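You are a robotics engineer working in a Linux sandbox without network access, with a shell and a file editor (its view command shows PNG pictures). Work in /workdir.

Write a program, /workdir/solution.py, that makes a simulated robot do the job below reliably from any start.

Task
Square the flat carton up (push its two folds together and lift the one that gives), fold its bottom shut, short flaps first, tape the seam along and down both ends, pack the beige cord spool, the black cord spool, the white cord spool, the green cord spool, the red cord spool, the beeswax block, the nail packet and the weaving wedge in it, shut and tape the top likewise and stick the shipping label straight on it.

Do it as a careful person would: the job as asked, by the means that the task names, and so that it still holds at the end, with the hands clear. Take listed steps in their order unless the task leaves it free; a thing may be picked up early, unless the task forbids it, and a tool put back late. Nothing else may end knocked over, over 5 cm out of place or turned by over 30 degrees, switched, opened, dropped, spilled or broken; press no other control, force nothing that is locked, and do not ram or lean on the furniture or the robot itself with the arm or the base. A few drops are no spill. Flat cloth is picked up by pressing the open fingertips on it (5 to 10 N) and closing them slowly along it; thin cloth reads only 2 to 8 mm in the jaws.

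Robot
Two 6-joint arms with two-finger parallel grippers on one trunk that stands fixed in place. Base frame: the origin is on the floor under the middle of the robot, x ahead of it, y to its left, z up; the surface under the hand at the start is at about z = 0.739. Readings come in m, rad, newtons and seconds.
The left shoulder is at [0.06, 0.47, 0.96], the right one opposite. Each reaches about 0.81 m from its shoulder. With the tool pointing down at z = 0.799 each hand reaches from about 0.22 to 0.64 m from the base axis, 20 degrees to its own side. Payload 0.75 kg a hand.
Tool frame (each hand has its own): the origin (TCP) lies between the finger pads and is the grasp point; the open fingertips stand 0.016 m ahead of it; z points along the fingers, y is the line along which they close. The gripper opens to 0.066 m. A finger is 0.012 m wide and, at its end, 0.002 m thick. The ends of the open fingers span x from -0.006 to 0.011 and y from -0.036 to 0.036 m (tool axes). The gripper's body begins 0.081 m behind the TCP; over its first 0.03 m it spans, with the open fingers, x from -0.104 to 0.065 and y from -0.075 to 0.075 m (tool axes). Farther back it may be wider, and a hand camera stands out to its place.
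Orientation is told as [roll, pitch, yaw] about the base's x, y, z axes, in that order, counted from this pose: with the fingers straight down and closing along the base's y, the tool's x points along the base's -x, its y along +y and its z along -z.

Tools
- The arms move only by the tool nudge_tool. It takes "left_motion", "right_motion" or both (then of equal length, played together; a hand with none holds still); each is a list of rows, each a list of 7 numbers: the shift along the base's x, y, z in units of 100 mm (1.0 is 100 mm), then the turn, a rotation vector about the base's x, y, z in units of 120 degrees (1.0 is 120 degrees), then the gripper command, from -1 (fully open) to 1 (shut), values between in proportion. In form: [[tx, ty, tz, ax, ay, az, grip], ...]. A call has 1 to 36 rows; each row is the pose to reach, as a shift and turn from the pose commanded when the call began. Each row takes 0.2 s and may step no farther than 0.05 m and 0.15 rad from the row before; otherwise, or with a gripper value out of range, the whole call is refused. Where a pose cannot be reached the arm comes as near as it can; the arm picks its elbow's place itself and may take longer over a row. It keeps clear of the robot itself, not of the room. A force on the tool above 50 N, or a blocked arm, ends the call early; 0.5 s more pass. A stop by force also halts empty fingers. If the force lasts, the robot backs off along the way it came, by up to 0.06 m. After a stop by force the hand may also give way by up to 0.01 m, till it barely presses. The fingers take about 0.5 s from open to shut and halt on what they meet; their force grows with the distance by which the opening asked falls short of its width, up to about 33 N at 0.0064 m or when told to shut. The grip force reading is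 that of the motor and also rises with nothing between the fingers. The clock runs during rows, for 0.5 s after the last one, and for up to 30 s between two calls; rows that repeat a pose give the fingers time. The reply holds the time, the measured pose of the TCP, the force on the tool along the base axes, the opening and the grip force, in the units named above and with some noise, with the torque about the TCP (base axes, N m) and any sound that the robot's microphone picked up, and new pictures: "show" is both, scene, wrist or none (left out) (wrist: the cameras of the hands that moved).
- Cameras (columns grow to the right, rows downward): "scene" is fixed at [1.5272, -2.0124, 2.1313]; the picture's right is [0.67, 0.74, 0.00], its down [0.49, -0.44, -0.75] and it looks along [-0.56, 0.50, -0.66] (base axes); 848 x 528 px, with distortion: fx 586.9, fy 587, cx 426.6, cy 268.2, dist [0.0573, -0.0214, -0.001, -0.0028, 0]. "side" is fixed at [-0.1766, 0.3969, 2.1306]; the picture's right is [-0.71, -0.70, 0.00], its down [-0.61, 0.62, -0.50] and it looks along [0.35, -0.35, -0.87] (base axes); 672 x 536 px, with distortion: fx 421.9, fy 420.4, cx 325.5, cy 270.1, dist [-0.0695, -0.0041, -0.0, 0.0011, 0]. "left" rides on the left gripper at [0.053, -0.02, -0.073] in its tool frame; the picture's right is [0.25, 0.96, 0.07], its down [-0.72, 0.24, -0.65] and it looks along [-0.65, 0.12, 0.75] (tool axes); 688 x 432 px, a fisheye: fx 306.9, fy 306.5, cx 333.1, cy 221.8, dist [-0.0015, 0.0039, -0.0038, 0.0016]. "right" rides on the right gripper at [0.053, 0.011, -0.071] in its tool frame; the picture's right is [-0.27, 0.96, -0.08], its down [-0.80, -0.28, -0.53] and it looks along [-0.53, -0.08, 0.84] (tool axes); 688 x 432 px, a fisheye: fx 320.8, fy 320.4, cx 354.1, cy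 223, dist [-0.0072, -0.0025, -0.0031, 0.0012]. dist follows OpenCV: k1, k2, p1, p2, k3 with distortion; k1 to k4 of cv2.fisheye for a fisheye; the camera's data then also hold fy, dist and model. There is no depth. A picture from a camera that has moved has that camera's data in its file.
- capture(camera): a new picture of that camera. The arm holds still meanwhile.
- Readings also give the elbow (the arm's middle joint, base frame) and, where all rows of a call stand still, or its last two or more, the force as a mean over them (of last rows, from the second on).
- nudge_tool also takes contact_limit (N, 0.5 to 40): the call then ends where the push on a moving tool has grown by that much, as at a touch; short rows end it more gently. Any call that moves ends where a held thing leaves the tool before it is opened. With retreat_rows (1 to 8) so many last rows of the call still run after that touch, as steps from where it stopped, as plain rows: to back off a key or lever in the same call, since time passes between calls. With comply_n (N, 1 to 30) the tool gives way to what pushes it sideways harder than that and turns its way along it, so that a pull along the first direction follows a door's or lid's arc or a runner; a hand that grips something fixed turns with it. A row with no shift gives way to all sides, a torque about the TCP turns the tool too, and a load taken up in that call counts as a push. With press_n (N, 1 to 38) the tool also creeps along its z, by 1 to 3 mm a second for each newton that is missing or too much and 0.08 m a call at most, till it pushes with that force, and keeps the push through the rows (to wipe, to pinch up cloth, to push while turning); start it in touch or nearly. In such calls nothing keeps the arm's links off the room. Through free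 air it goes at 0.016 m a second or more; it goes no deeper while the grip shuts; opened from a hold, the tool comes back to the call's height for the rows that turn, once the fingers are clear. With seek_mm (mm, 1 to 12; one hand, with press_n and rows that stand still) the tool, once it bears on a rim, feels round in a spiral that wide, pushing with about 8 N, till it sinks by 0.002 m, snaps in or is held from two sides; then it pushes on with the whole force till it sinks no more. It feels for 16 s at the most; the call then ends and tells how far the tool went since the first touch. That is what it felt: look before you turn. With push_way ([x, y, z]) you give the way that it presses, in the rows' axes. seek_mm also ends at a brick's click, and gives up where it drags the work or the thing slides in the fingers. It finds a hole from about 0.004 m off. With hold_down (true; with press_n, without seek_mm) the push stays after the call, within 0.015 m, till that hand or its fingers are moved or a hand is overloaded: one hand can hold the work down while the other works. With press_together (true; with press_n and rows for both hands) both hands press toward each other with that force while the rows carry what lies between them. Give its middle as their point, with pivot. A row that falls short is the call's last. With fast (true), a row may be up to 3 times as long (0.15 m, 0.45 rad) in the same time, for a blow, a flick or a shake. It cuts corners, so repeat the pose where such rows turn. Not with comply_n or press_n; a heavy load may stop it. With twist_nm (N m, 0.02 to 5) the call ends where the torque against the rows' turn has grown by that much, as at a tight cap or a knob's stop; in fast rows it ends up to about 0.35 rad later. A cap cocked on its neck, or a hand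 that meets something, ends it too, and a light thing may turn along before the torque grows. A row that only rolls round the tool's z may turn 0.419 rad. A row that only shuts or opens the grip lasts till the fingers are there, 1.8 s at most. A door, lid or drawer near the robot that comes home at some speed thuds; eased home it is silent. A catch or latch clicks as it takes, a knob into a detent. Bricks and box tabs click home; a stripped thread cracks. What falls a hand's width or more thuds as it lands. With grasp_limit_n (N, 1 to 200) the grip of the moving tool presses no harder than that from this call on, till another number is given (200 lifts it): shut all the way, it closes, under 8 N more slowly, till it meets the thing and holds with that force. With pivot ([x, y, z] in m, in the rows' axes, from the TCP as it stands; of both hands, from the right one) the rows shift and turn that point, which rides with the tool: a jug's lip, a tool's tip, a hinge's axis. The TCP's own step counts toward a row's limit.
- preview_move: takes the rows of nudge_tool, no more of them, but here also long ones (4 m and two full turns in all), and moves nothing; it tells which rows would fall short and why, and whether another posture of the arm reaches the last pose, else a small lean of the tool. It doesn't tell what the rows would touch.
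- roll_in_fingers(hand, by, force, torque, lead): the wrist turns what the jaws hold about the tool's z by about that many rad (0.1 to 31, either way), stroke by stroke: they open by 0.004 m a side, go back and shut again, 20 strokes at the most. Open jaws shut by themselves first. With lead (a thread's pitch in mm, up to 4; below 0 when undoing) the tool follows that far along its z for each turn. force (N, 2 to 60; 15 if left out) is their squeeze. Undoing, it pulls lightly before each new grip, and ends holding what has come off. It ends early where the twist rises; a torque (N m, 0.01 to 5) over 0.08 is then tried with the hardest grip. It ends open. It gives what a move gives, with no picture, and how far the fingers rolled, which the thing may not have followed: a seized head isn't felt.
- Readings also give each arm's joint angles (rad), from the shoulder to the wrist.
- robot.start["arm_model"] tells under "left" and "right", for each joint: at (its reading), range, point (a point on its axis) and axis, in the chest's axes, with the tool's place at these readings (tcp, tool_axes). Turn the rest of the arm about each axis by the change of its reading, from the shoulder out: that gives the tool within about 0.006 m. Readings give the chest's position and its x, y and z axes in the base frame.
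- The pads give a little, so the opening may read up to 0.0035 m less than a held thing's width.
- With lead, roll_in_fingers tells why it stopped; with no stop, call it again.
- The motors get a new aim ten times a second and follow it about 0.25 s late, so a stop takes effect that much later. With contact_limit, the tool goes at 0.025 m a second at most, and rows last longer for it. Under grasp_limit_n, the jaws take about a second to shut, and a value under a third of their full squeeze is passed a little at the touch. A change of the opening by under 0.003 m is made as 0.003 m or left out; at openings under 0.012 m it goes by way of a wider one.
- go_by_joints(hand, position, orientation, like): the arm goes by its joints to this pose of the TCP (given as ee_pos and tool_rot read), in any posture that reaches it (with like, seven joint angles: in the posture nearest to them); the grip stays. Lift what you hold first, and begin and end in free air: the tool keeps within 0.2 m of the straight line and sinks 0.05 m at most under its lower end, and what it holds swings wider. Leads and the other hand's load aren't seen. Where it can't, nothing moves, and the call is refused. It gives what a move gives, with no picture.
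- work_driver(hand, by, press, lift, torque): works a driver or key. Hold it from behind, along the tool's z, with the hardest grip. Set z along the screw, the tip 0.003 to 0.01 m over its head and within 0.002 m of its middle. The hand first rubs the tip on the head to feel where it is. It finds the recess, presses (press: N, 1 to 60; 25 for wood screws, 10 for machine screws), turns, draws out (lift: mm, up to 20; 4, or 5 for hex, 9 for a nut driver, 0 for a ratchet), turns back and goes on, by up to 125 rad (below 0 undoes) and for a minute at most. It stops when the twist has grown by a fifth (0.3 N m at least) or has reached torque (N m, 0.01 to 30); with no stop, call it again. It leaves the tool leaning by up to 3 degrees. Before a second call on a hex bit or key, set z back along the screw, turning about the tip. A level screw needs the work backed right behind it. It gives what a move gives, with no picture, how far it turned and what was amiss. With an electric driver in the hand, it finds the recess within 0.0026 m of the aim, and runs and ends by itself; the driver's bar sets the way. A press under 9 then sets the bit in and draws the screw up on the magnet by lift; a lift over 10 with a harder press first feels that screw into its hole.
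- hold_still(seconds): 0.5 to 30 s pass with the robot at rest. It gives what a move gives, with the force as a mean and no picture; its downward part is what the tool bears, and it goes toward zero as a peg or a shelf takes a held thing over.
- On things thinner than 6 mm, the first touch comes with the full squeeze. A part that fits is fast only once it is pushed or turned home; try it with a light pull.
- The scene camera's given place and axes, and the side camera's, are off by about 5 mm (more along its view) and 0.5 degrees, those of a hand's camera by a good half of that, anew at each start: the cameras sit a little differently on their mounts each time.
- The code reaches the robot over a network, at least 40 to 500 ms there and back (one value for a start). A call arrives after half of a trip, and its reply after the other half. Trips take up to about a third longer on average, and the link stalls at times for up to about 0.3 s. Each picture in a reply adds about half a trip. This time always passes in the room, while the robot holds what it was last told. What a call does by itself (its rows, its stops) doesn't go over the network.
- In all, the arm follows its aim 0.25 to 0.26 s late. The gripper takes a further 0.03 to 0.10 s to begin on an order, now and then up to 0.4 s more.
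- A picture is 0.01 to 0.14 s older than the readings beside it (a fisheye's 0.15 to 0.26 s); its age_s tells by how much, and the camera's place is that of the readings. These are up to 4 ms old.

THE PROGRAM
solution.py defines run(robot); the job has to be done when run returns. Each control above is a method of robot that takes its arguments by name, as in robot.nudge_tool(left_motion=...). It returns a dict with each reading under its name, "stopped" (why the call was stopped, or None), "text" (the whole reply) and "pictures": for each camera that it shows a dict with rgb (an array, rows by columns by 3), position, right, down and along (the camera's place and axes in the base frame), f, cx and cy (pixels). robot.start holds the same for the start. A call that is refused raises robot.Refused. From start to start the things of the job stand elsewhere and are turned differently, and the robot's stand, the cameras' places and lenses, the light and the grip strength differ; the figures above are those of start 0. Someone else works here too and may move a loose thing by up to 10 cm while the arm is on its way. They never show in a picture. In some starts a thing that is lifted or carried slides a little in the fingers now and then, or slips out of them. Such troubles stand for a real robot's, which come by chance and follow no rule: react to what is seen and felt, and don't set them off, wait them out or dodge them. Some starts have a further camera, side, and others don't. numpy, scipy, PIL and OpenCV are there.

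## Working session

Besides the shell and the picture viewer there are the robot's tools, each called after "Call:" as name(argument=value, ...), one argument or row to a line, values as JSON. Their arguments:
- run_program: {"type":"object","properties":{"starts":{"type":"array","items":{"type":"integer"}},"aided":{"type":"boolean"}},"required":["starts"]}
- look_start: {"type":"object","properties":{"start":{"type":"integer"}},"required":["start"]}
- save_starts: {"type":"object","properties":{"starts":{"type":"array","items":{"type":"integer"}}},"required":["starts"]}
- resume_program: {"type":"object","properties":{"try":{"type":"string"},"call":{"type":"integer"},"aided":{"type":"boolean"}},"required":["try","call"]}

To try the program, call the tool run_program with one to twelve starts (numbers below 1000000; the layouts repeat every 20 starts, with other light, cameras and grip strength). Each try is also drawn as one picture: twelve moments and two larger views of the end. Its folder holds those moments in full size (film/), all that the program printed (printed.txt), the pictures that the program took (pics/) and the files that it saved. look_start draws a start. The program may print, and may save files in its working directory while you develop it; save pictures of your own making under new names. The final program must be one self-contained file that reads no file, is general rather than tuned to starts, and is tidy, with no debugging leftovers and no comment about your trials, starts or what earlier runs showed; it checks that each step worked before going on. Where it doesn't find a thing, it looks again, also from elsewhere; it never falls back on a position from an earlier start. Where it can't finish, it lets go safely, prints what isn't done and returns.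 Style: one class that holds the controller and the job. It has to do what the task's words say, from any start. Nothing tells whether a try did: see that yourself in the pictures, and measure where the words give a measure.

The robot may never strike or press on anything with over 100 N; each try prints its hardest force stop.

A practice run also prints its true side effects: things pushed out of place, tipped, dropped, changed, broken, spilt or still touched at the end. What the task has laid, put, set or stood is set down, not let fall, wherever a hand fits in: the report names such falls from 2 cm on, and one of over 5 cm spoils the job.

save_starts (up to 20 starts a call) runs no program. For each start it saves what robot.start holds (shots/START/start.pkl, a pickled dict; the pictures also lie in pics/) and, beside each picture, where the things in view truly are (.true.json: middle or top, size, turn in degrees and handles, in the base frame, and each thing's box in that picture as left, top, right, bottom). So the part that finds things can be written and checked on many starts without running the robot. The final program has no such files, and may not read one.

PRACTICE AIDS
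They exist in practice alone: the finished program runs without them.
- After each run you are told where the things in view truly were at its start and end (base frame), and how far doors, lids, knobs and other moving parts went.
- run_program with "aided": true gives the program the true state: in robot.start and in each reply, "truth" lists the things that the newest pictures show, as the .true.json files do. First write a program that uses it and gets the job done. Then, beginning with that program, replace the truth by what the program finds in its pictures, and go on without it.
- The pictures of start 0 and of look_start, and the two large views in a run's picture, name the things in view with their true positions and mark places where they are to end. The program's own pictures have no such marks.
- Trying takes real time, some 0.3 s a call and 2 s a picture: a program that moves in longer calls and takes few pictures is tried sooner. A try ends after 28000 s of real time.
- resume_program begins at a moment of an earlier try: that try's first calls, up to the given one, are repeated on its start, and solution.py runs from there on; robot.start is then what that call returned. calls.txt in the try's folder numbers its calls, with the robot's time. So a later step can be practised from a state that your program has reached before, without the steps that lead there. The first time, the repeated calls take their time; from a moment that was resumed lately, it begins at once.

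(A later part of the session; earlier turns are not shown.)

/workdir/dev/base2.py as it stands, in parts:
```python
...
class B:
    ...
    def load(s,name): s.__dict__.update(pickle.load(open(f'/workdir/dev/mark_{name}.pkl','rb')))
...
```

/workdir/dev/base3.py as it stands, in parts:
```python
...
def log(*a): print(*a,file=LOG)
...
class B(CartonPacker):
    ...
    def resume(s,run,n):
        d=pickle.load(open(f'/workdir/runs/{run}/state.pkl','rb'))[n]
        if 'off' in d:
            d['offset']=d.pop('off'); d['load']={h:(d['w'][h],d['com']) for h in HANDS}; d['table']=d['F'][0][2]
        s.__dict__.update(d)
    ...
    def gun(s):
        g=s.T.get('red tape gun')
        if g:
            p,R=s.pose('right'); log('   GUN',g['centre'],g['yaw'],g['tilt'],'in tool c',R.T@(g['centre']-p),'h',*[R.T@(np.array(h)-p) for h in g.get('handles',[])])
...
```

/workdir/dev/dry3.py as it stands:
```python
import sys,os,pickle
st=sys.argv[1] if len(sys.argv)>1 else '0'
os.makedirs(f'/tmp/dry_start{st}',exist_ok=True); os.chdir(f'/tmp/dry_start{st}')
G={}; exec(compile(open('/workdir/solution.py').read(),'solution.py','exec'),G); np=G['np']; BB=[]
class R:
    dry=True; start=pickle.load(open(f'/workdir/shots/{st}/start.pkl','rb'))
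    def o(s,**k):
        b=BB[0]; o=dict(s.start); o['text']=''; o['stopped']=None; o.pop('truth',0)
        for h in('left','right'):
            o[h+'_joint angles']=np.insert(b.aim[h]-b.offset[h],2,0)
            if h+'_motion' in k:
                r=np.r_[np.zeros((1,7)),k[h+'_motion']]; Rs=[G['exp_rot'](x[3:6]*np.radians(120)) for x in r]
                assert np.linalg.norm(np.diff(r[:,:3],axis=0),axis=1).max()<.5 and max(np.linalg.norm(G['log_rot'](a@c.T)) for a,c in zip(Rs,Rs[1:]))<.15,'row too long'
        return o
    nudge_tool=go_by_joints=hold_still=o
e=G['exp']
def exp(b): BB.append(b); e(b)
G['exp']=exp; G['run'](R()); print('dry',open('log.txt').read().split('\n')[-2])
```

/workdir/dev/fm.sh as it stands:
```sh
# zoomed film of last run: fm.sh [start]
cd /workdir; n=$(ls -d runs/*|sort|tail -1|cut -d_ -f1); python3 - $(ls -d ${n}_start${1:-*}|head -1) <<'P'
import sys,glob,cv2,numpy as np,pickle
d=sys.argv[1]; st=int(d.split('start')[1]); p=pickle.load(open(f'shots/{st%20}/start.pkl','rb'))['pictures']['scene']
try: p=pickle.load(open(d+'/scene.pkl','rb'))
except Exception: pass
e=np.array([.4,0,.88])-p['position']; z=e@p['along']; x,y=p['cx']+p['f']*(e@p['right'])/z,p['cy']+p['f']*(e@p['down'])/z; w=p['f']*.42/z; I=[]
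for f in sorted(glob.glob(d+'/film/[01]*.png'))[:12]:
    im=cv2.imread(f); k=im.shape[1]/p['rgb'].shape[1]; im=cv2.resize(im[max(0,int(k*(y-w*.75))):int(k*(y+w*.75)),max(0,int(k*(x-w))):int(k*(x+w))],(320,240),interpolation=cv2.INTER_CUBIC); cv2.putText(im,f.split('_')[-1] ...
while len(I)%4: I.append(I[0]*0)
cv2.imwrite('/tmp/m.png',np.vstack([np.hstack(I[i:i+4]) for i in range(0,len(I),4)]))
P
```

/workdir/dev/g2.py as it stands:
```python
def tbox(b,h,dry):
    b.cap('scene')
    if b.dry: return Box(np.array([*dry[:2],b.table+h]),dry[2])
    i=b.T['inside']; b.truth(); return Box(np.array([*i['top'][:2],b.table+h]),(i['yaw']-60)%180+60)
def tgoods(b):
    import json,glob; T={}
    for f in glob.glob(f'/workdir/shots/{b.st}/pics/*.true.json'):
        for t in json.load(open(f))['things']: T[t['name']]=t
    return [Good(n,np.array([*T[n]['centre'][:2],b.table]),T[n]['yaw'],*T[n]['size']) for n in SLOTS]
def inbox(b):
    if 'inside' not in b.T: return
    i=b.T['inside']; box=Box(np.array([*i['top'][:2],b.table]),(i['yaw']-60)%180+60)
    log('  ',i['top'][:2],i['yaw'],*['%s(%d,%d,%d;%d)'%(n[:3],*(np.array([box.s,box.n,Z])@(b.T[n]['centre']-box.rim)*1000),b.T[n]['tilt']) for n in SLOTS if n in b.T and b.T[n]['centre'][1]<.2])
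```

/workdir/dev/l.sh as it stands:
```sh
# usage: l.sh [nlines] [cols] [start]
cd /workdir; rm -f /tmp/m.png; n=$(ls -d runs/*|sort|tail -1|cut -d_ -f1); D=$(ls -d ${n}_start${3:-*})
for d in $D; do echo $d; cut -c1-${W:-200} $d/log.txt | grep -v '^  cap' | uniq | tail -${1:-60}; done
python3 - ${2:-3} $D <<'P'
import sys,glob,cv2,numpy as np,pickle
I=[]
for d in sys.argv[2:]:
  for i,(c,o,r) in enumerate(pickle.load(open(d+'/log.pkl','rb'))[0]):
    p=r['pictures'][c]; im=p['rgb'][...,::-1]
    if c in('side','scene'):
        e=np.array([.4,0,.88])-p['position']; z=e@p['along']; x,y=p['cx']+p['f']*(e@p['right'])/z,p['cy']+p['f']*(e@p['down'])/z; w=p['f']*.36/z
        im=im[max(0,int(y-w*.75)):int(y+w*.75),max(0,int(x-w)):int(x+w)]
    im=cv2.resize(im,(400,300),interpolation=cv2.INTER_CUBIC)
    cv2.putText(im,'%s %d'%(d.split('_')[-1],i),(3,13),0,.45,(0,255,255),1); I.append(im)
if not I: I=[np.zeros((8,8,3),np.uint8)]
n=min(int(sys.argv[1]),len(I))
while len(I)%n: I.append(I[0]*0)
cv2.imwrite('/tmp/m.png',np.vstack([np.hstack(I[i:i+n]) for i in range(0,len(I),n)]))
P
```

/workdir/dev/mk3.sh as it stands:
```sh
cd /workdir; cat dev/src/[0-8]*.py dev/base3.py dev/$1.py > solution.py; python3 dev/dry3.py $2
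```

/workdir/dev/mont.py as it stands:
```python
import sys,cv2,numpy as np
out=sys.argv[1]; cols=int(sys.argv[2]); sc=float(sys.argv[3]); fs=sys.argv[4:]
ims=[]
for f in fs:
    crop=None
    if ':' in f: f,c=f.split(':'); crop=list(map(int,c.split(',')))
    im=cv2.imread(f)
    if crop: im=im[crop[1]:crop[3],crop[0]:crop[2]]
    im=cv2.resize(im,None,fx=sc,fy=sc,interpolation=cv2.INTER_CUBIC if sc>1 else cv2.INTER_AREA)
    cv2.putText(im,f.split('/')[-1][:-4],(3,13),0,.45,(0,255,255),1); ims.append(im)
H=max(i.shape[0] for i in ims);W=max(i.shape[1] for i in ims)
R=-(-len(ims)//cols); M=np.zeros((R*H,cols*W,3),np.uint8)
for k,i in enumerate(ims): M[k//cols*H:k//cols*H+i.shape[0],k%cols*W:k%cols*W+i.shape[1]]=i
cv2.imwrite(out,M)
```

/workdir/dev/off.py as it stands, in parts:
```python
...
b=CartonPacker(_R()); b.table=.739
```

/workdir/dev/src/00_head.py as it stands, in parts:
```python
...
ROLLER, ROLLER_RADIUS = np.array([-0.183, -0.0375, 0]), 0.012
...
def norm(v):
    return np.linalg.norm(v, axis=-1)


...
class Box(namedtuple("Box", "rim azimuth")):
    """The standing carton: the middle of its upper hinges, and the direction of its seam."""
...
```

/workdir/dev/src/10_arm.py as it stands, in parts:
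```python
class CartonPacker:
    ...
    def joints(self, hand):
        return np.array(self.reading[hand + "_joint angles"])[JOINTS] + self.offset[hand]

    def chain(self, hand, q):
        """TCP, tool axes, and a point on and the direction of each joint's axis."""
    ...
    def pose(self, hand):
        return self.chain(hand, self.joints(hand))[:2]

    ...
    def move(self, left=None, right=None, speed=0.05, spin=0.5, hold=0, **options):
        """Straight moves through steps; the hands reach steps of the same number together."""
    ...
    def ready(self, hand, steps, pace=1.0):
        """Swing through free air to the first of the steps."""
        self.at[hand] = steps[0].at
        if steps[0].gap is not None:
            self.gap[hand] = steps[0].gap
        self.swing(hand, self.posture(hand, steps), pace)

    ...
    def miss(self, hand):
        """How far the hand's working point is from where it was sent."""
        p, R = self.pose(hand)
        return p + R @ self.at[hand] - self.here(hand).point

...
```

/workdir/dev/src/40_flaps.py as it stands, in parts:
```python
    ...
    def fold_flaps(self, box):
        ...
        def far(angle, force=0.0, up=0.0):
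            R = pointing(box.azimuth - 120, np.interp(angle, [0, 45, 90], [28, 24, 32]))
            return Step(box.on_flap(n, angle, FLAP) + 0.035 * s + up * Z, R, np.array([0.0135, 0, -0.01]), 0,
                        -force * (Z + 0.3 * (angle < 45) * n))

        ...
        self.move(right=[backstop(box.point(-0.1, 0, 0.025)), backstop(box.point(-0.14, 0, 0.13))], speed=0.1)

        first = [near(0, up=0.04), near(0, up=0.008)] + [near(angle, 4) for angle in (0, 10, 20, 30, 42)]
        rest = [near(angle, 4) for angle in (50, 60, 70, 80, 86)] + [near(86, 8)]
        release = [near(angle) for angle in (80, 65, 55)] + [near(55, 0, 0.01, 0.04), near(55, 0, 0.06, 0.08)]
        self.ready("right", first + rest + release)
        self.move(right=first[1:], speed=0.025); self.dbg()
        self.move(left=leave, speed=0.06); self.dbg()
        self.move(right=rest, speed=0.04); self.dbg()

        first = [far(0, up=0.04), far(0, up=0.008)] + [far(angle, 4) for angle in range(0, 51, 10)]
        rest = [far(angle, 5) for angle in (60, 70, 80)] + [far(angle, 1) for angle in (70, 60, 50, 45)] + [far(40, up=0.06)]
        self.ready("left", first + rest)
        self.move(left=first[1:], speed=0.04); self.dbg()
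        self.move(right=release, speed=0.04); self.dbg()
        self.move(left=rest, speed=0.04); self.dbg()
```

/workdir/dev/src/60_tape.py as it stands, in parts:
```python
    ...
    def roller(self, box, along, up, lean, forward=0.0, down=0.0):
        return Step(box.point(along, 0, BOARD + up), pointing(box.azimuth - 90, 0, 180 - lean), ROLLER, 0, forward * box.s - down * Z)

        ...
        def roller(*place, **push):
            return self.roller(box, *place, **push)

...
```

View /tmp/m.png

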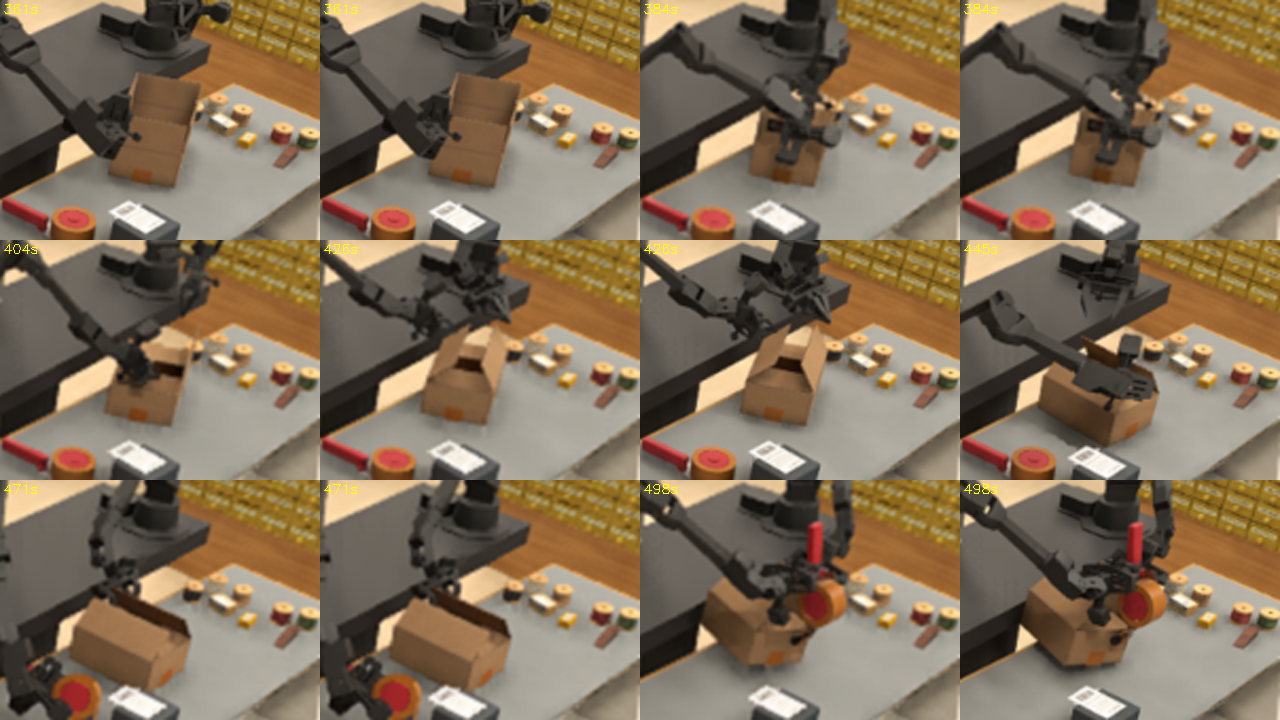

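```bash
cd /workdir && cat dev/e22.py; grep TRUTH runs/040_start0/log.txt | cut -c1-140; cat dev/e12.py
```

```text
def flaps(b,O,yaw,H):
    dry=hasattr(b,'dry'); s=rot(Z,yaw)@Y; n=np.cross(s,Z); M=O+H*Z
    def chk(): b.truth(); assert not b.o['stopped'] and 'reach' not in b.o['text']
    def mv(**k): b.move(**{'step':.008,'quiet':True,**k}); chk()
    def on(d,half,a,r,up=0,out=0):
        a=np.radians(a); return M+up*Z+d*(half+out-r*np.sin(a)+.004*np.cos(a))+Z*(r*np.cos(a)+.004*np.sin(a))
    RL=rot(s,8)@rot(n,-20)@tool_axes(-Z,-s)
    def L(P): return tip(P,RL,y=-.034,g=.066)
    def near(a,up=0,f=0,back=0):
        R=rot(Z,35)@rot(s,-90+np.interp(a,[0,45,90],[8,20,32]))@tool_axes(-Z,s)
        return on(-n,.085,a,.086,.0045+up)-.075*s-R@[.0125,0,-.007+back],R,0,-f*Z
    def far(a,up=0,f=0):
        R=rot(Z,60)@rot(n,-90+np.interp(a,[0,45,90],[28,24,32]))@tool_axes(-Z,n)
        return on(n,.085,a,.086,.0045+up)+.035*s-R@[.0135,0,-.01],R,0,-f*Z-.3*f*n*(a<45)
    LF=rot(n,-35)@tool_axes(-Z,n)
    def both(z,f=0): return tip(M+.03*s+(z+.008)*Z,LF,g=.066,f=-f*Z)
    l4=[L(M+.024*s+.0*Z+.008*n),L(M+.032*s+.06*Z+.012*n),L(M+.07*s+.13*Z+.03*n)]
    l5=[far(0,.03),far(0,.008)]; l6=[far(0,f=3)]+[far(a,f=4) for a in range(10,51,10)]; l7=[far(a,f=5) for a in(60,70,80,88)]
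    r4=[near(0,.04),near(0,.008),near(0,f=3)]+[near(a,f=4) for a in(10,20,30,42)]; r5=[near(a,f=4) for a in(50,60,70,80,86)]+[near(86,f=8)]; r6=[near(80),near(65),near(55),near(55,.01,back=.04),near(55,.06,back=.08)]
    mv(left=l5,step=.02); mv(left=l6,quiet=False); b.cap('side')
    mv(right=r6); mv(left=l7,quiet=False); b.cap('side'); mv(left=[far(88,.02),far(88,.08)]); mv(left=both(.09),step=.02); b.cap('left'); mv(left=[both(.04,2),both(0,8)],quiet=False); b.cap('side'); b.cap('left')
def exp(b):
    b.resume('038_start0',37)
    flaps(b,np.array([.375,-.009,b.F[0][2]]),28,.1824)
   TRUTH [0.299, -0.051, 0.876] -62.0 90 [0.375, -0.009, 0.92] -62.0 rB=92 rW=90 fB=89 bW=90
   TRUTH [0.298, -0.051, 0.876] -62.0 90 [0.375, -0.01, 0.92] -62.0 rB=92 bB=51 rW=90 fB=89 lB=90
   TRUTH [0.298, -0.051, 0.876] -62.0 90 [0.375, -0.01, 0.92] -62.0 rB=92 bB=52 rW=90 fB=89 lB=90
   TRUTH [0.298, -0.049, 0.876] -62.0 90 [0.374, -0.008, 0.92] -62.0 bB=53 lB=88 fB=50 rB=87 bW=90
   TRUTH [0.287, -0.065, 0.876] -57.0 90 [0.36, -0.018, 0.92] -57.0 bB=88 lB=90 fB=81 bW=90 rB=90
   TRUTH [0.287, -0.065, 0.876] -57.0 90 [0.36, -0.018, 0.92] -57.0 bB=88 lB=90 fB=81 bW=90 rB=90
   TRUTH [0.274, -0.071, 0.876] -57.0 90 [0.347, -0.023, 0.92] -57.0 bB=46 lB=87 fB=50 rB=87 bW=90
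   TRUTH [0.274, -0.071, 0.876] -57.0 90 [0.347, -0.023, 0.92] -57.0 bB=46 lB=87 fB=50 rB=87 bW=90
   TRUTH [0.274, -0.071, 0.876] -57.0 90 [0.347, -0.023, 0.92] -57.0 bB=46 lB=87 fB=50 rB=87 bW=90
   TRUTH [0.264, -0.086, 0.876] -55.0 90 [0.335, -0.037, 0.92] -55.0 bB=46 lB=89 bW=90 fB=50 lW=90
   TRUTH [0.264, -0.086, 0.876] -55.0 90 [0.335, -0.037, 0.92] -55.0 bB=46 lB=89 bW=90 fB=50 lW=90
   TRUTH [0.264, -0.086, 0.876] -55.0 90 [0.335, -0.037, 0.92] -55.0 bB=46 lB=89 bW=90 fB=50 lW=90
def exp(b):
    c,u,v=b.F; A0=c+.12*v; zt=c[2]; dry=hasattr(b,'dry')
    cam='side' if 'side' in b.r.start['pictures'] else 'scene'
    y0=np.degrees(np.arctan2(-v[0],v[1])); A1=np.array([.40,.10,zt])
    def side(h,tilt,yaw=0): return rot(Z,yaw)@rot(X,-SIDE[h]*tilt)@DOWN
    def at(a,F,drag=1):
        k=np.interp(a,[14,60],[0,1]); yaw=y0*(1-drag*.6)*(1-k); v=rot(Z,yaw)@Y; A=A0+drag*(min(A0[0],.43)-A0[0])*X; A=A+(A1-A)*k+.085*Y*k*np.interp(a,[60,90],[1,0])
        tl=np.interp(a,[60,90],[26,41]); tr=np.interp(a,[30,90],[30,18])
        a=np.radians(a); P=A-.242*v+.0027*Z+.17*(-v*np.cos(a)+Z*np.sin(a)); e=unit(A-P)
        return tip(A+.003*Z+.002*v,side('left',tl,yaw),f=-F*e),tip(P,side('right',tr,yaw),f=F*e)
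    L,Rr=at(2,0,0)
    b.jump('left',L[0]+.02*v+.06*Z,L[1]); b.jump('right',Rr[0]-.02*v+.06*Z,Rr[1])
    b.move(left=(L[0]+.008*v+.001*Z,L[1],0),right=(Rr[0]-.008*v,Rr[1],0),step=.01,quiet=True)
    def chk():
        b.truth(); assert not b.o['stopped']
    def go(W,**k):
        b.move(left=[w[0] for w in W],right=[w[1] for w in W],**{'step':.005,'quiet':True,**k}); chk()
    def arc(L,**k): go([at(*x) for x in L],**k)
    arc([(2,0,0),(2,5,0),(2,9,0),(2,9)],hold=1); arc([(2,22)],hold=1)
    arc([(6,22),(10,20),(14,15),(20,12),(30,7)])
    if not dry: assert b.truth()['left wall']['now']>15
    arc([(40,4),(50,3),(60,2),(70,2),(80,1),(90,1)],step=.008)
    C=A1-.242*Y+.1727*Z
    def over(a):
        k=np.radians(a-90); A=A1+.003*Z+.242*((np.cos(k)-1)*Y+np.sin(k)*Z); e=unit(A-C)
        return tip(A+.002*Y,side('left',np.interp(a,[90,120],[42,60])),f=-e),tip(C,side('right',np.interp(a,[90,130],[18,45])),f=e)
    go([over(a) for a in(100,110,120,130,137)],step=.008); b.wait(20)
    go([over(a) for a in range(130,89,-10)],step=.008)
    def rt(tilt,g,d=0,f=(0,0,0),yaw=0): return tip(C+d,side('right',tilt,yaw),y=g/2,g=g,f=f)
    k=dict(step=.008,quiet=True)
    b.move(right=[rt(15,g) for g in(0,.015,.03,.045,.066)]+[rt(t,.066) for t in(30,45,60)]+[rt(75,.066,.004*Z),rt(96,.066,.004*Z-.012*Y),rt(90,.066,-.015*Z-.01*Y),rt(86,0,-.05*Z-.01*Y)],**k); chk()
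    b.move(left=[tip(A1+.02*Y+.006*Z,side('left',42),f=0*Z),tip(A1+.03*Y+.12*Z,side('left',45)),tip(A1+.015*Y+.123*Z,side('left',90))],step=.015,quiet=True); b.grip('left',.066,quiet=True); chk()
    def hold(M,roll,yaw,F,gap=0):
        Rb=rot(Z,yaw)@rot(Y,roll); s,t=Rb@Y,Rb@Z; M=np.array(M)+zt*Z+.035*t
        return tip(M+(.1237+gap)*s,Rb@side('left',90,10),f=-F*s),tip(M-(.1237+gap)*s,side('right',86,yaw*.8),f=F*s)
    go([hold([.40,-.02,.088],0,0,7)],hold=2); b.cap(cam)
    go([hold([.40,-.02,.12],5,0,7),hold([.40,-.02,.17],30,5,7),hold([.39,-.02,.18],60,20,7),hold([.38,-.02,.15],90,28,7)],step=.01,turn=.07,quiet=False); b.cap(cam)
    go([hold([.38,-.02,.135],90,28,7)],quiet=False)
    go([hold([.38,-.02,.135],90,28,0,.02)]); b.cap(cam); b.mark('up%d'%b.st)
```

```bash
cd /workdir && python3 - <<'P'
import re
f='dev/src/40_flaps.py'; s=open(f).read()
s=s.replace("""        rest = [far(angle, 5) for angle in (60, 70, 80)] + [far(angle, 1) for angle in (70, 60, 50, 45)] + [far(40, up=0.06)]
        self.ready("left", first + rest)
        self.move(left=first[1:], speed=0.04); self.dbg()
        self.move(right=release, speed=0.04); self.dbg()
        self.move(left=rest, speed=0.04); self.dbg()
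""","""        rest = [far(angle, 5) for angle in (60, 70, 80, 86)]
        back = [far(angle) for angle in (80, 70, 60, 52)] + [far(48, up=0.06)]
        self.ready("left", first + rest + back)
        self.move(left=first[1:], speed=0.04); self.dbg()
        self.move(right=release, speed=0.04); self.dbg()
        self.move(left=rest, speed=0.04); self.dbg()
        self.robot.hold_still(seconds=10); self.dbg()
        self.move(left=back, speed=0.04); self.dbg()
""").replace("""        self.move(right=rest, speed=0.04); self.dbg()
""","""        self.move(right=rest, speed=0.04); self.dbg()
        self.robot.hold_still(seconds=5)
""")
open(f,'w').write(s)
P
sh dev/mk3.sh f16
```

```text
dry END 166
```

Call:
resume_program(
  try="055_start0",
  call=117,
  aided=true,
)

```text
start 0: the program ran to its end; ended at 506 s after 35 calls; force stops 0; side effects: mo carton back top is still touched; mo carton front top is still touched; mo gun is still touched; picture: runs/060_start0/film.png
truly, at the start (base frame, m): flat carton middle [0.435, 0.1, 0.741], turned -93.0 degrees; beige cord spool middle [0.423, 0.411, 0.761], turned -72.0 degrees; flat carton inside top [0.39, 0.102, 0.828], turned -93.0 degrees; black cord spool middle [0.318, 0.325, 0.761], turned -52.0 degrees; white cord spool middle [0.34, 0.416, 0.761], turned 34.0 degrees; green cord spool middle [0.618, 0.433, 0.761], turned 58.0 degrees; red cord spool middle [0.554, 0.403, 0.761], turned 98.0 degrees; beeswax block middle [0.501, 0.32, 0.751], turned -81.0 degrees; nail packet middle [0.411, 0.338, 0.755], turned -13.0 degrees; weaving wedge middle [0.619, 0.325, 0.749], turned -83.0 degrees; shipping label middle [0.565, -0.292, 0.814], turned -93.0 degrees; flat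 carton back bottom flap middle [0.332, -0.065, 0.751], turned to 0.0 degrees (shut 90.0, open 0.0); flat carton front bottom flap middle [0.341, 0.105, 0.741], turned to 0.0 degrees (shut 90.0, open 0.0); flat carton left bottom flap middle [0.347, 0.14, 0.748], turned to 0.0 degrees (shut 90.0, open 0.0); flat carton back wall middle [0.426, -0.07, 0.751], turned to 178.0 degrees (shut 90.0, open 0.0); flat carton left wall middle [0.436, 0.135, 0.748], turned to 2.0 degrees (shut 90.0, open 0.0)
truly, at the end (base frame, m): flat carton middle [0.397, 0.031, 0.791], turned -4.0 degrees; beige cord spool middle [0.423, 0.411, 0.761], turned -72.0 degrees; flat carton inside top [0.391, -0.055, 0.747], turned -4.0 degrees; black cord spool middle [0.318, 0.325, 0.761], turned -52.0 degrees; white cord spool middle [0.34, 0.416, 0.761], turned 34.0 degrees; green cord spool middle [0.618, 0.433, 0.761], turned 58.0 degrees; red cord spool middle [0.554, 0.403, 0.761], turned 98.0 degrees; beeswax block middle [0.501, 0.32, 0.751], turned -81.0 degrees; nail packet middle [0.411, 0.338, 0.755], turned -13.0 degrees; weaving wedge middle [0.619, 0.325, 0.749], turned -83.0 degrees; shipping label middle [0.579, -0.312, 0.814], turned -89.0 degrees; flat carton left top flap middle [0.313, -0.05, 0.838], turned to 89.7 degrees (shut 90.0, open 0.0); red tape gun middle [0.575, -0.042, 0.895], turned -82.0 degrees; flat carton front top flap middle [0.394, -0.012, 0.843], turned to 89.2 degrees (shut 90.0, open 0.0); flat carton back top flap middle [0.389, -0.099, 0.843], turned to 89.0 degrees (shut 90.0, open 0.0); flat carton left wall middle [0.27, -0.047, 0.791], turned to 89.7 degrees (shut 90.0, open 0.0)
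truly, parts that move: flat carton back bottom flap turns from 90 (shut) to 0 (open) degrees: 0 at the start, 0 to 0 on the way, 0 at the end; flat carton front bottom flap turns from 90 (shut) to 0 (open) degrees: 0 at the start, 0 to 90.1 on the way, 90 at the end; flat carton left bottom flap turns from 90 (shut) to 0 (open) degrees: 0 at the start, 0 to 89.7 on the way, 89.7 at the end; flat carton back wall turns from 90 (shut) to 0 (open) degrees: 178 at the start, 90.4 to 178 on the way, 90.4 at the end; flat carton left wall turns from 90 (shut) to 0 (open) degrees: 2 at the start, 2 to 89.7 on the way, 89.7 at the end; flat carton left top flap turns from 90 (shut) to 0 (open) degrees: 1.1 at the start, 1.1 to 93 on the way, 89.7 at the end; flat carton right top flap turns from 90 (shut) to 0 (open) degrees: 0 at the start, 0 to 94.9 on the way, 87.5 at the end; flat carton back top flap turns from 90 (shut) to 0 (open) degrees: 0.4 at the start, 0.4 to 90.3 on the way, 89 at the end
```

```bash
cd /workdir && sh dev/l.sh; sh dev/fm.sh
```

```text
runs/060_start0
#121 L337 l [ 1 -1  1] r [ 5 -1  1] 90 [0.364, 0.054, 0.747] -65.0 lT=93 rT=95
#124 L344 l [4 0 2] r [3 2 3] 90 [0.366, 0.056, 0.747] -65.0 bT=34 lT=92 rT=95
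#125 L345 l [ 1 -1 -2] r [2 2 3] 90 [0.365, 0.058, 0.747] -65.0 bT=34 lT=85 rT=86
#126 L346 l [ 0 -1 -2] r [ 2 -2 -6] 90 [0.357, 0.052, 0.747] -65.0 bT=85
#129 L353 l [0 1 1] r [ 2 -2 -7] 90 [0.356, 0.051, 0.747] -65.0 bT=86 fT=46 rT=92
#130 L354 l [0 1 0] r [ 1 -1 -1] 90 [0.356, 0.051, 0.747] -65.0 bT=49 fT=46 lT=87 rT=88
#131 L355 l [6 0 5] r [ 1 -1 -1] 90 [0.347, 0.044, 0.747] -63.0 bT=77 fT=82 lT=89 rT=89
#132 L356 l [6 0 4] r [ 1 -1 -1] 90 [0.347, 0.044, 0.747] -63.0 bT=78 fT=83 rT=89
#133 L357 l [-1 -1 -2] r [ 1 -1 -1] 90 [0.349, 0.047, 0.747] -65.0 bT=49 fT=47 lT=87 rT=88
   TRUTH 90 [0.349, 0.047, 0.747] -65.0 fT=47 bT=49 lT=87 rT=88 rW=90
   TRUTH 90 [0.39, -0.052, 0.747] -4.0 bT=49 rT=88 fT=47 lT=87 rW=90
#142 L462 l [-2  0  0] r [ 1 -1 -6] 90 [0.39, -0.053, 0.747] -4.0 
   GUN [0.451, -0.438, 1.043] 5.0 57 in tool c [-0.045  0.019  0.022] h [0.048 0.003 0.021]
   GUN [0.598, -0.046, 0.944] -123.0 85 in tool c [-0.042  0.015  0.02 ] h [0.052 0.002 0.028]
   TEXT #152: heard: rip
   TEXT #152: stopped in row 10 (right hand): the arm was blocked; the commanded pose is now the measured one
FAIL #152 [('exp', 619), ('tape', 466), ('move', 263), ('play', 247)] Trouble('stopped in row 10 (right hand): the arm was blocked; the commanded pose is now the measured one')
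```

View /tmp/m.png

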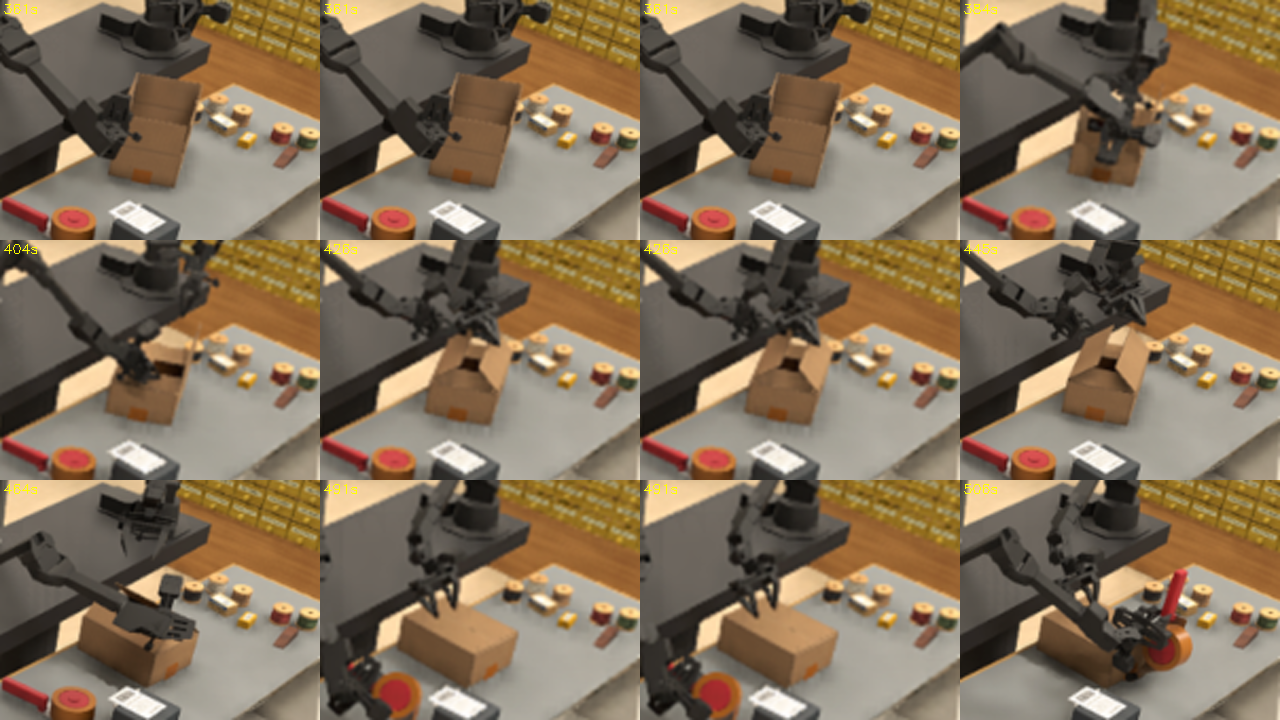

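```bash
cd /workdir && cat dev/st.py; python3 dev/st.py 060_start0 right 143 152; cat dev/off.py; tail -8 runs/060_start0/calls.txt | cut -c1-300; grep -h "shipping label" -r runs/05[3-5]_start0/*.txt | head -3
```

```text
# st.py run hand a b : tracking
import sys; sys.path.insert(0,'/workdir/dev')
from off import *
S=pickle.load(open(f'/workdir/runs/{sys.argv[1]}/state.pkl','rb')); h=sys.argv[2]
for n in range(int(sys.argv[3]),int(sys.argv[4])+1):
    if n not in S: continue
    b.__dict__.update(S[n]); I=lambda v:(v*1000).round().astype(int)
    print(n,b.here(h).point,'e',I(b.miss(h)),'dq',I(b.joints(h)-b.aim[h]),'trim',I(b.trim[h]),'lead',I(b.lead[h])[:3],'g%d'%(b.reading[h+'_finger_gap']*1000))
143 [ 0.374 -0.423  0.949] e [ 0 -2  2] dq [-4 -7  2 -1 -3 -7] trim [0 0 0 0 0 0] lead [ -3 -12   8] g49
144 [ 0.374 -0.423  0.819] e [ 0 -1  0] dq [-2 -4  4 -1 -5  5] trim [0 0 0 0 0 0] lead [-3 12  8] g49
145 [ 0.374 -0.423  0.769] e [ 0 -1  0] dq [ 0 -4  6 -5 -8 11] trim [0 0 0 0 0 0] lead [-3 12  8] g49
146 [ 0.374 -0.423  0.769] e [ 0 -1  0] dq [ -2  -2   6   2 -10   5] trim [0 0 0 0 0 0] lead [-3 12  8] g21
147 [ 0.559 -0.451  0.739] e [ 0 -3  1] dq [-3 -6 -1 -3  1 10] trim [0 0 0 0 0 0] lead [-3 12 -8] g22
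148 [ 0.559 -0.451  0.939] e [-1 -4 -2] dq [-1  1 -6 -4  1 20] trim [0 0 0 0 0 0] lead [ -3 -12  -8] g22
149 [ 0.559 -0.451  0.939] e [-1 -4 -2] dq [-1  1 -6 -4  1 20] trim [0 0 0 0 0 0] lead [ -3 -12  -8] g22
150 [ 0.555 -0.064  0.897] e [-3  2  0] dq [ 8 -2 -2 -8 -7 11] trim [0 0 0 0 0 0] lead [ 3 12 -8] g21
151 [ 0.545 -0.063  0.802] e [-1 -1  1] dq [ 1 -5  5 -5 -4  5] trim [0 0 0 0 0 0] lead [-3 12 -8] g21
152 [ 0.455 -0.056  0.859] e [  56   -9 -104] dq [ -93  440 -451 -121   58  269] trim [0 0 0 0 0 0] lead [  3 -12   8] g22
# offline helper: from off import *
import sys,os,pickle,glob
os.makedirs('/tmp/dry_start0',exist_ok=True); os.chdir('/tmp/dry_start0')
exec(''.join(open(f).read() for f in sorted(glob.glob('/workdir/dev/src/[0-8]*.py'))))
np.set_printoptions(precision=3,suppress=True,linewidth=200)
class _R: start=pickle.load(open('/workdir/shots/0/start.pkl','rb'))
b=CartonPacker(_R()); b.table=.739
145 483.8 s nudge_tool
146 486.0 s nudge_tool
147 490.8 s nudge_tool
148 493.9 s nudge_tool
149 494.4 s capture
150 500.1 s nudge_tool
151 503.2 s nudge_tool
152 506.2 s nudge_tool
```

```bash
cd /workdir && ls runs/060_start0/film; python3 - <<'P'
import sys; sys.path.insert(0,'/workdir/dev')
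from off import *
S=pickle.load(open('/workdir/runs/060_start0/state.pkl','rb'))
for n in (151,152):
    b.__dict__.update(S[n]); p,R=b.pose('right'); print(n,b.joints('right'),p,p+R@ROLLER,b.reading['right_wrist_force'],b.reading['right_ft_torque'],b.sent['right']); print(R)
print(b.reading['text'])
P
python3 dev/mont.py /tmp/m.png 2 1 runs/060_start0/film/end*.png
```

```text
00_361s.png
01_361s.png
02_361s.png
03_384s.png
04_404s.png
05_426s.png
06_426s.png
07_445s.png
08_464s.png
09_491s.png
10_491s.png
11_506s.png
151 [0.384 0.891 1.074 1.751 1.151 1.142] [ 0.582 -0.065  0.986] [ 0.544 -0.063  0.803] [-8.4, -3.6, -2.4] [-0.17, 0.05, 0.03] [0.413 0.87  1.067 1.72  1.104 1.213]
[[ 0.002  0.997  0.071]
 [ 0.005 -0.071  0.997]
 [ 1.    -0.002 -0.005]]
152 [0.412 0.895 1.216 1.777 1.147 1.033] [ 0.555 -0.059  0.937] [ 0.511 -0.066  0.755] [-1.4, -0.6, -1.5] [0.12, -0.02, 0.05] [0.546 0.424 1.69  1.841 1.022 0.836]
[[ 0.037  0.998  0.054]
 [ 0.049 -0.056  0.997]
 [ 0.998 -0.034 -0.051]]
time: 506.2
left_ee_pos: [0.3331, -0.0557, 0.8665]
left_tool_rot: [-0.061, -0.736, -0.015]
left_wrist_force: [-2.3, 3.5, 4.4]
left_ft_torque: [-0.09, 0.11, -0.03]
left_finger_gap: 0.0655
left_finger_force: 0.0
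left_joint angles: [1.306, 0.784, 0.0, 1.187, -0.819, 1.033, 1.653]
left_elbow: [0.1269, 0.2251, 1.131]
right_ee_pos: [0.543, -0.0458, 0.9212]
right_tool_rot: [-0.623, 1.412, -2.244]
right_wrist_force: [-1.4, -0.6, -1.5]
right_ft_torque: [0.12, -0.02, 0.05]
right_finger_gap: 0.0224
right_finger_force: 33.1
right_joint angles: [0.445, 0.885, 0.0, 1.236, 1.724, 1.087, 1.107]
right_elbow: [0.3042, -0.3541, 1.1038]
right joints allow a turn about the tool's z of: [1.92, -4.189]
chest position: [-0.0001, 0.0001, 0.9599]
chest axes: [[1.0, 0.0, 0.0], [0.0, 1.0, 0.0], [0.0, 0.0, 1.0]]
heard: rip
stops so far: 1
stopped in row 10 (right hand): the arm was blocked; the commanded pose is now the measured one[ WARN:0@0.007] global loadsave.cpp:275 findDecoder imread_('runs/060_start0/film/end*.png'): can't open/read file: check file path/integrity
Traceback (most recent call last):
  File "/workdir/dev/mont.py", line 9, in <module>
    im=cv2.resize(im,None,fx=sc,fy=sc,interpolation=cv2.INTER_CUBIC if sc>1 else cv2.INTER_AREA)
cv2.error: OpenCV(4.12.0) /io/opencv/modules/imgproc/src/resize.cpp:4208: error: (-215:Assertion failed) !ssize.empty() in function 'resize'
```

View /tmp/m.png

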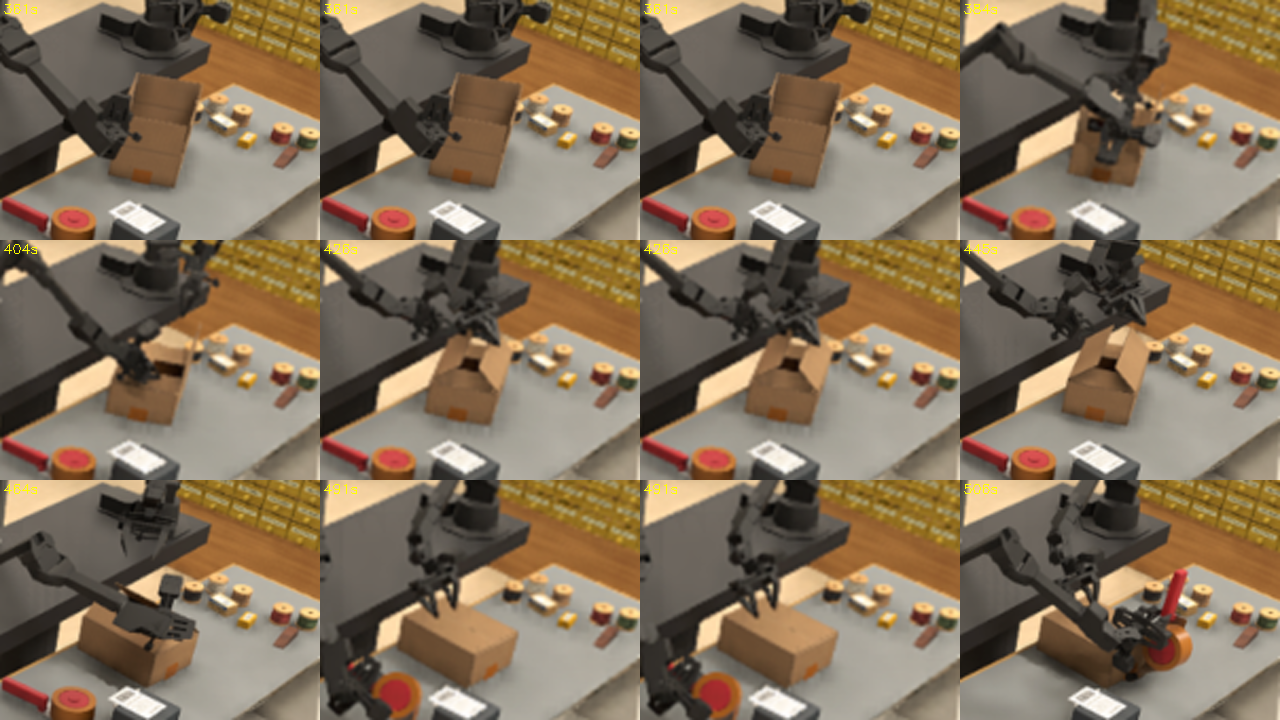

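```bash
cd /workdir; cat dev/g2.py - > dev/f17.py <<'P'
def exp(b):
    b.resume('060_start0',151); box=Box(np.array([.39,-.052,b.table+.1047]),176); b.gun()
    def tr(t):
        q=b.joints('right'); w=b.chain('right',q)[2][3]-b.shoulder['right']; log(t,'r%.3f'%norm(w[:2]),q.round(2),'dq',((q-b.aim['right'])*1000).round(),'e',(b.miss('right')*1000).round(),b.reading['right_wrist_force'])
    for al in (-.156,-.17,-.185,-.2):
        for up in (-.045,-.02,.0):
            b.move(right=b.roller(box,al,up,0),speed=.025); tr((al,up))
P
sh dev/mk3.sh f17
```

```text
dry END 163
```

Call:
resume_program(
  try="060_start0",
  call=151,
  aided=true,
)

```text
start 0: the program ran to its end; ended at 529 s after 12 calls; force stops 0; side effects: mo carton back top is still touched; mo carton front top is still touched; mo gun is still touched; picture: runs/061_start0/film.png
truly, at the start (base frame, m): flat carton middle [0.435, 0.1, 0.741], turned -93.0 degrees; beige cord spool middle [0.423, 0.411, 0.761], turned -72.0 degrees; flat carton inside top [0.39, 0.102, 0.828], turned -93.0 degrees; black cord spool middle [0.318, 0.325, 0.761], turned -52.0 degrees; white cord spool middle [0.34, 0.416, 0.761], turned 34.0 degrees; green cord spool middle [0.618, 0.433, 0.761], turned 58.0 degrees; red cord spool middle [0.554, 0.403, 0.761], turned 98.0 degrees; beeswax block middle [0.501, 0.32, 0.751], turned -81.0 degrees; nail packet middle [0.411, 0.338, 0.755], turned -13.0 degrees; weaving wedge middle [0.619, 0.325, 0.749], turned -83.0 degrees; shipping label middle [0.565, -0.292, 0.814], turned -93.0 degrees; flat carton back bottom flap middle [0.332, -0.065, 0.751], turned to 0.0 degrees (shut 90.0, open 0.0); flat carton front bottom flap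 middle [0.341, 0.105, 0.741], turned to 0.0 degrees (shut 90.0, open 0.0); flat carton left bottom flap middle [0.347, 0.14, 0.748], turned to 0.0 degrees (shut 90.0, open 0.0); flat carton back wall middle [0.426, -0.07, 0.751], turned to 178.0 degrees (shut 90.0, open 0.0); flat carton left wall middle [0.436, 0.135, 0.748], turned to 2.0 degrees (shut 90.0, open 0.0)
truly, at the end (base frame, m): flat carton middle [0.397, 0.032, 0.791], turned -4.0 degrees; beige cord spool middle [0.423, 0.411, 0.761], turned -72.0 degrees; flat carton inside top [0.391, -0.054, 0.747], turned -4.0 degrees; black cord spool middle [0.318, 0.325, 0.761], turned -52.0 degrees; white cord spool middle [0.34, 0.416, 0.761], turned 34.0 degrees; green cord spool middle [0.618, 0.433, 0.761], turned 58.0 degrees; red cord spool middle [0.554, 0.403, 0.761], turned 98.0 degrees; beeswax block middle [0.501, 0.32, 0.751], turned -81.0 degrees; nail packet middle [0.411, 0.338, 0.755], turned -13.0 degrees; weaving wedge middle [0.619, 0.325, 0.749], turned -83.0 degrees; shipping label middle [0.579, -0.312, 0.814], turned -89.0 degrees; flat carton left top flap middle [0.313, -0.049, 0.838], turned to 90.0 degrees (shut 90.0, open 0.0); red tape gun middle [0.645, -0.063, 0.959], turned -167.0 degrees; flat carton front top flap middle [0.394, -0.011, 0.842], turned to 90.3 degrees (shut 90.0, open 0.0); flat carton back top flap middle [0.388, -0.098, 0.842], turned to 90.3 degrees (shut 90.0, open 0.0); flat carton left wall middle [0.269, -0.046, 0.791], turned to 89.7 degrees (shut 90.0, open 0.0)
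truly, parts that move: flat carton back bottom flap turns from 90 (shut) to 0 (open) degrees: 0 at the start, 0 to 0 on the way, 0 at the end; flat carton front bottom flap turns from 90 (shut) to 0 (open) degrees: 0 at the start, 0 to 90.1 on the way, 90 at the end; flat carton left bottom flap turns from 90 (shut) to 0 (open) degrees: 0 at the start, 0 to 89.7 on the way, 89.7 at the end; flat carton back wall turns from 90 (shut) to 0 (open) degrees: 178 at the start, 90.4 to 178 on the way, 90.4 at the end; flat carton left wall turns from 90 (shut) to 0 (open) degrees: 2 at the start, 2 to 89.7 on the way, 89.7 at the end; flat carton left top flap turns from 90 (shut) to 0 (open) degrees: 1.1 at the start, 1.1 to 93 on the way, 90 at the end; flat carton right top flap turns from 90 (shut) to 0 (open) degrees: 0 at the start, 0 to 94.9 on the way, 87.5 at the end; flat carton back top flap turns from 90 (shut) to 0 (open) degrees: 0.4 at the start, 0.4 to 90.3 on the way, 90.3 at the end
```

```bash
cd /workdir && sh dev/l.sh
```

```text
runs/061_start0
   GUN [0.598, -0.046, 0.944] -123.0 85 in tool c [-0.042  0.015  0.02 ] h [0.052 0.002 0.028]
(-0.156, -0.045) r0.549 [0.38 0.9  1.06 1.75 1.16 1.15] dq [-1.  1. -5. -4.  5.  9.] e [-1. -0.  1.] [-8.1, -3.5, -2.4]
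(-0.156, -0.02) r0.550 [0.38 0.88 1.05 1.72 1.15 1.2 ] dq [-1. 17. -2. -7. -0.  9.] e [ -3.  -2. -11.] [4.2, 1.2, -8.8]
(-0.156, 0.0) r0.551 [0.38 0.85 1.03 1.7  1.14 1.26] dq [ -1.  18.  -5. -11.  -3.  12.] e [ -2.  -2. -11.] [2.9, 1.1, -8.4]
(-0.17, -0.045) r0.561 [0.37 0.95 0.96 1.72 1.15 1.21] dq [ 2. -5.  1. -5. -6. 11.] e [-2.  0.  2.] [-9.5, -4.0, -2.1]
(-0.17, -0.02) r0.563 [0.37 0.94 0.94 1.7  1.15 1.26] dq [ 2. 31. -6. -4. -3.  5.] e [ -4.  -1. -18.] [8.5, 2.8, -10.3]
(-0.17, 0.0) r0.566 [0.37 0.94 0.91 1.68 1.14 1.31] dq [  2.  54. -14.  -9.  -1.  12.] e [ -6.  -1. -30.] [14.1, 6.3, -12.2]
(-0.185, -0.045) r0.575 [0.36 1.02 0.83 1.69 1.16 1.27] dq [ 3.  1. -4. -2.  0.  5.] e [-1.  1.  1.] [-10.9, -4.2, -2.6]
(-0.185, -0.02) r0.577 [0.36 1.02 0.81 1.67 1.15 1.34] dq [-0. 36. -8. -7.  1. 11.] e [ -5.  -2. -20.] [13.3, 4.9, -10.7]
(-0.185, 0.0) r0.580 [0.36 1.02 0.76 1.64 1.14 1.39] dq [ -0.  57. -27. -11.  -4.  17.] e [ -2.  -2. -28.] [25.5, 11.5, -11.4]
(-0.2, -0.045) r0.589 [0.35 1.1  0.66 1.66 1.16 1.36] dq [ 1. -2. -3.  0.  1.  2.] e [-0.  1.  2.] [-9.9, -3.8, -2.8]
(-0.2, -0.02) r0.590 [0.35 1.09 0.63 1.63 1.15 1.43] dq [  1.  24. -13.  -6.  -2.  11.] e [ -2.  -0. -12.] [5.4, 1.9, -9.3]
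(-0.2, 0.0) r0.591 [0.35 1.09 0.61 1.61 1.15 1.47] dq [ 1. 40. -2. -3. -6.  2.] e [ -4.  -1. -25.] [21.4, 8.7, -11.3]
END 163
```

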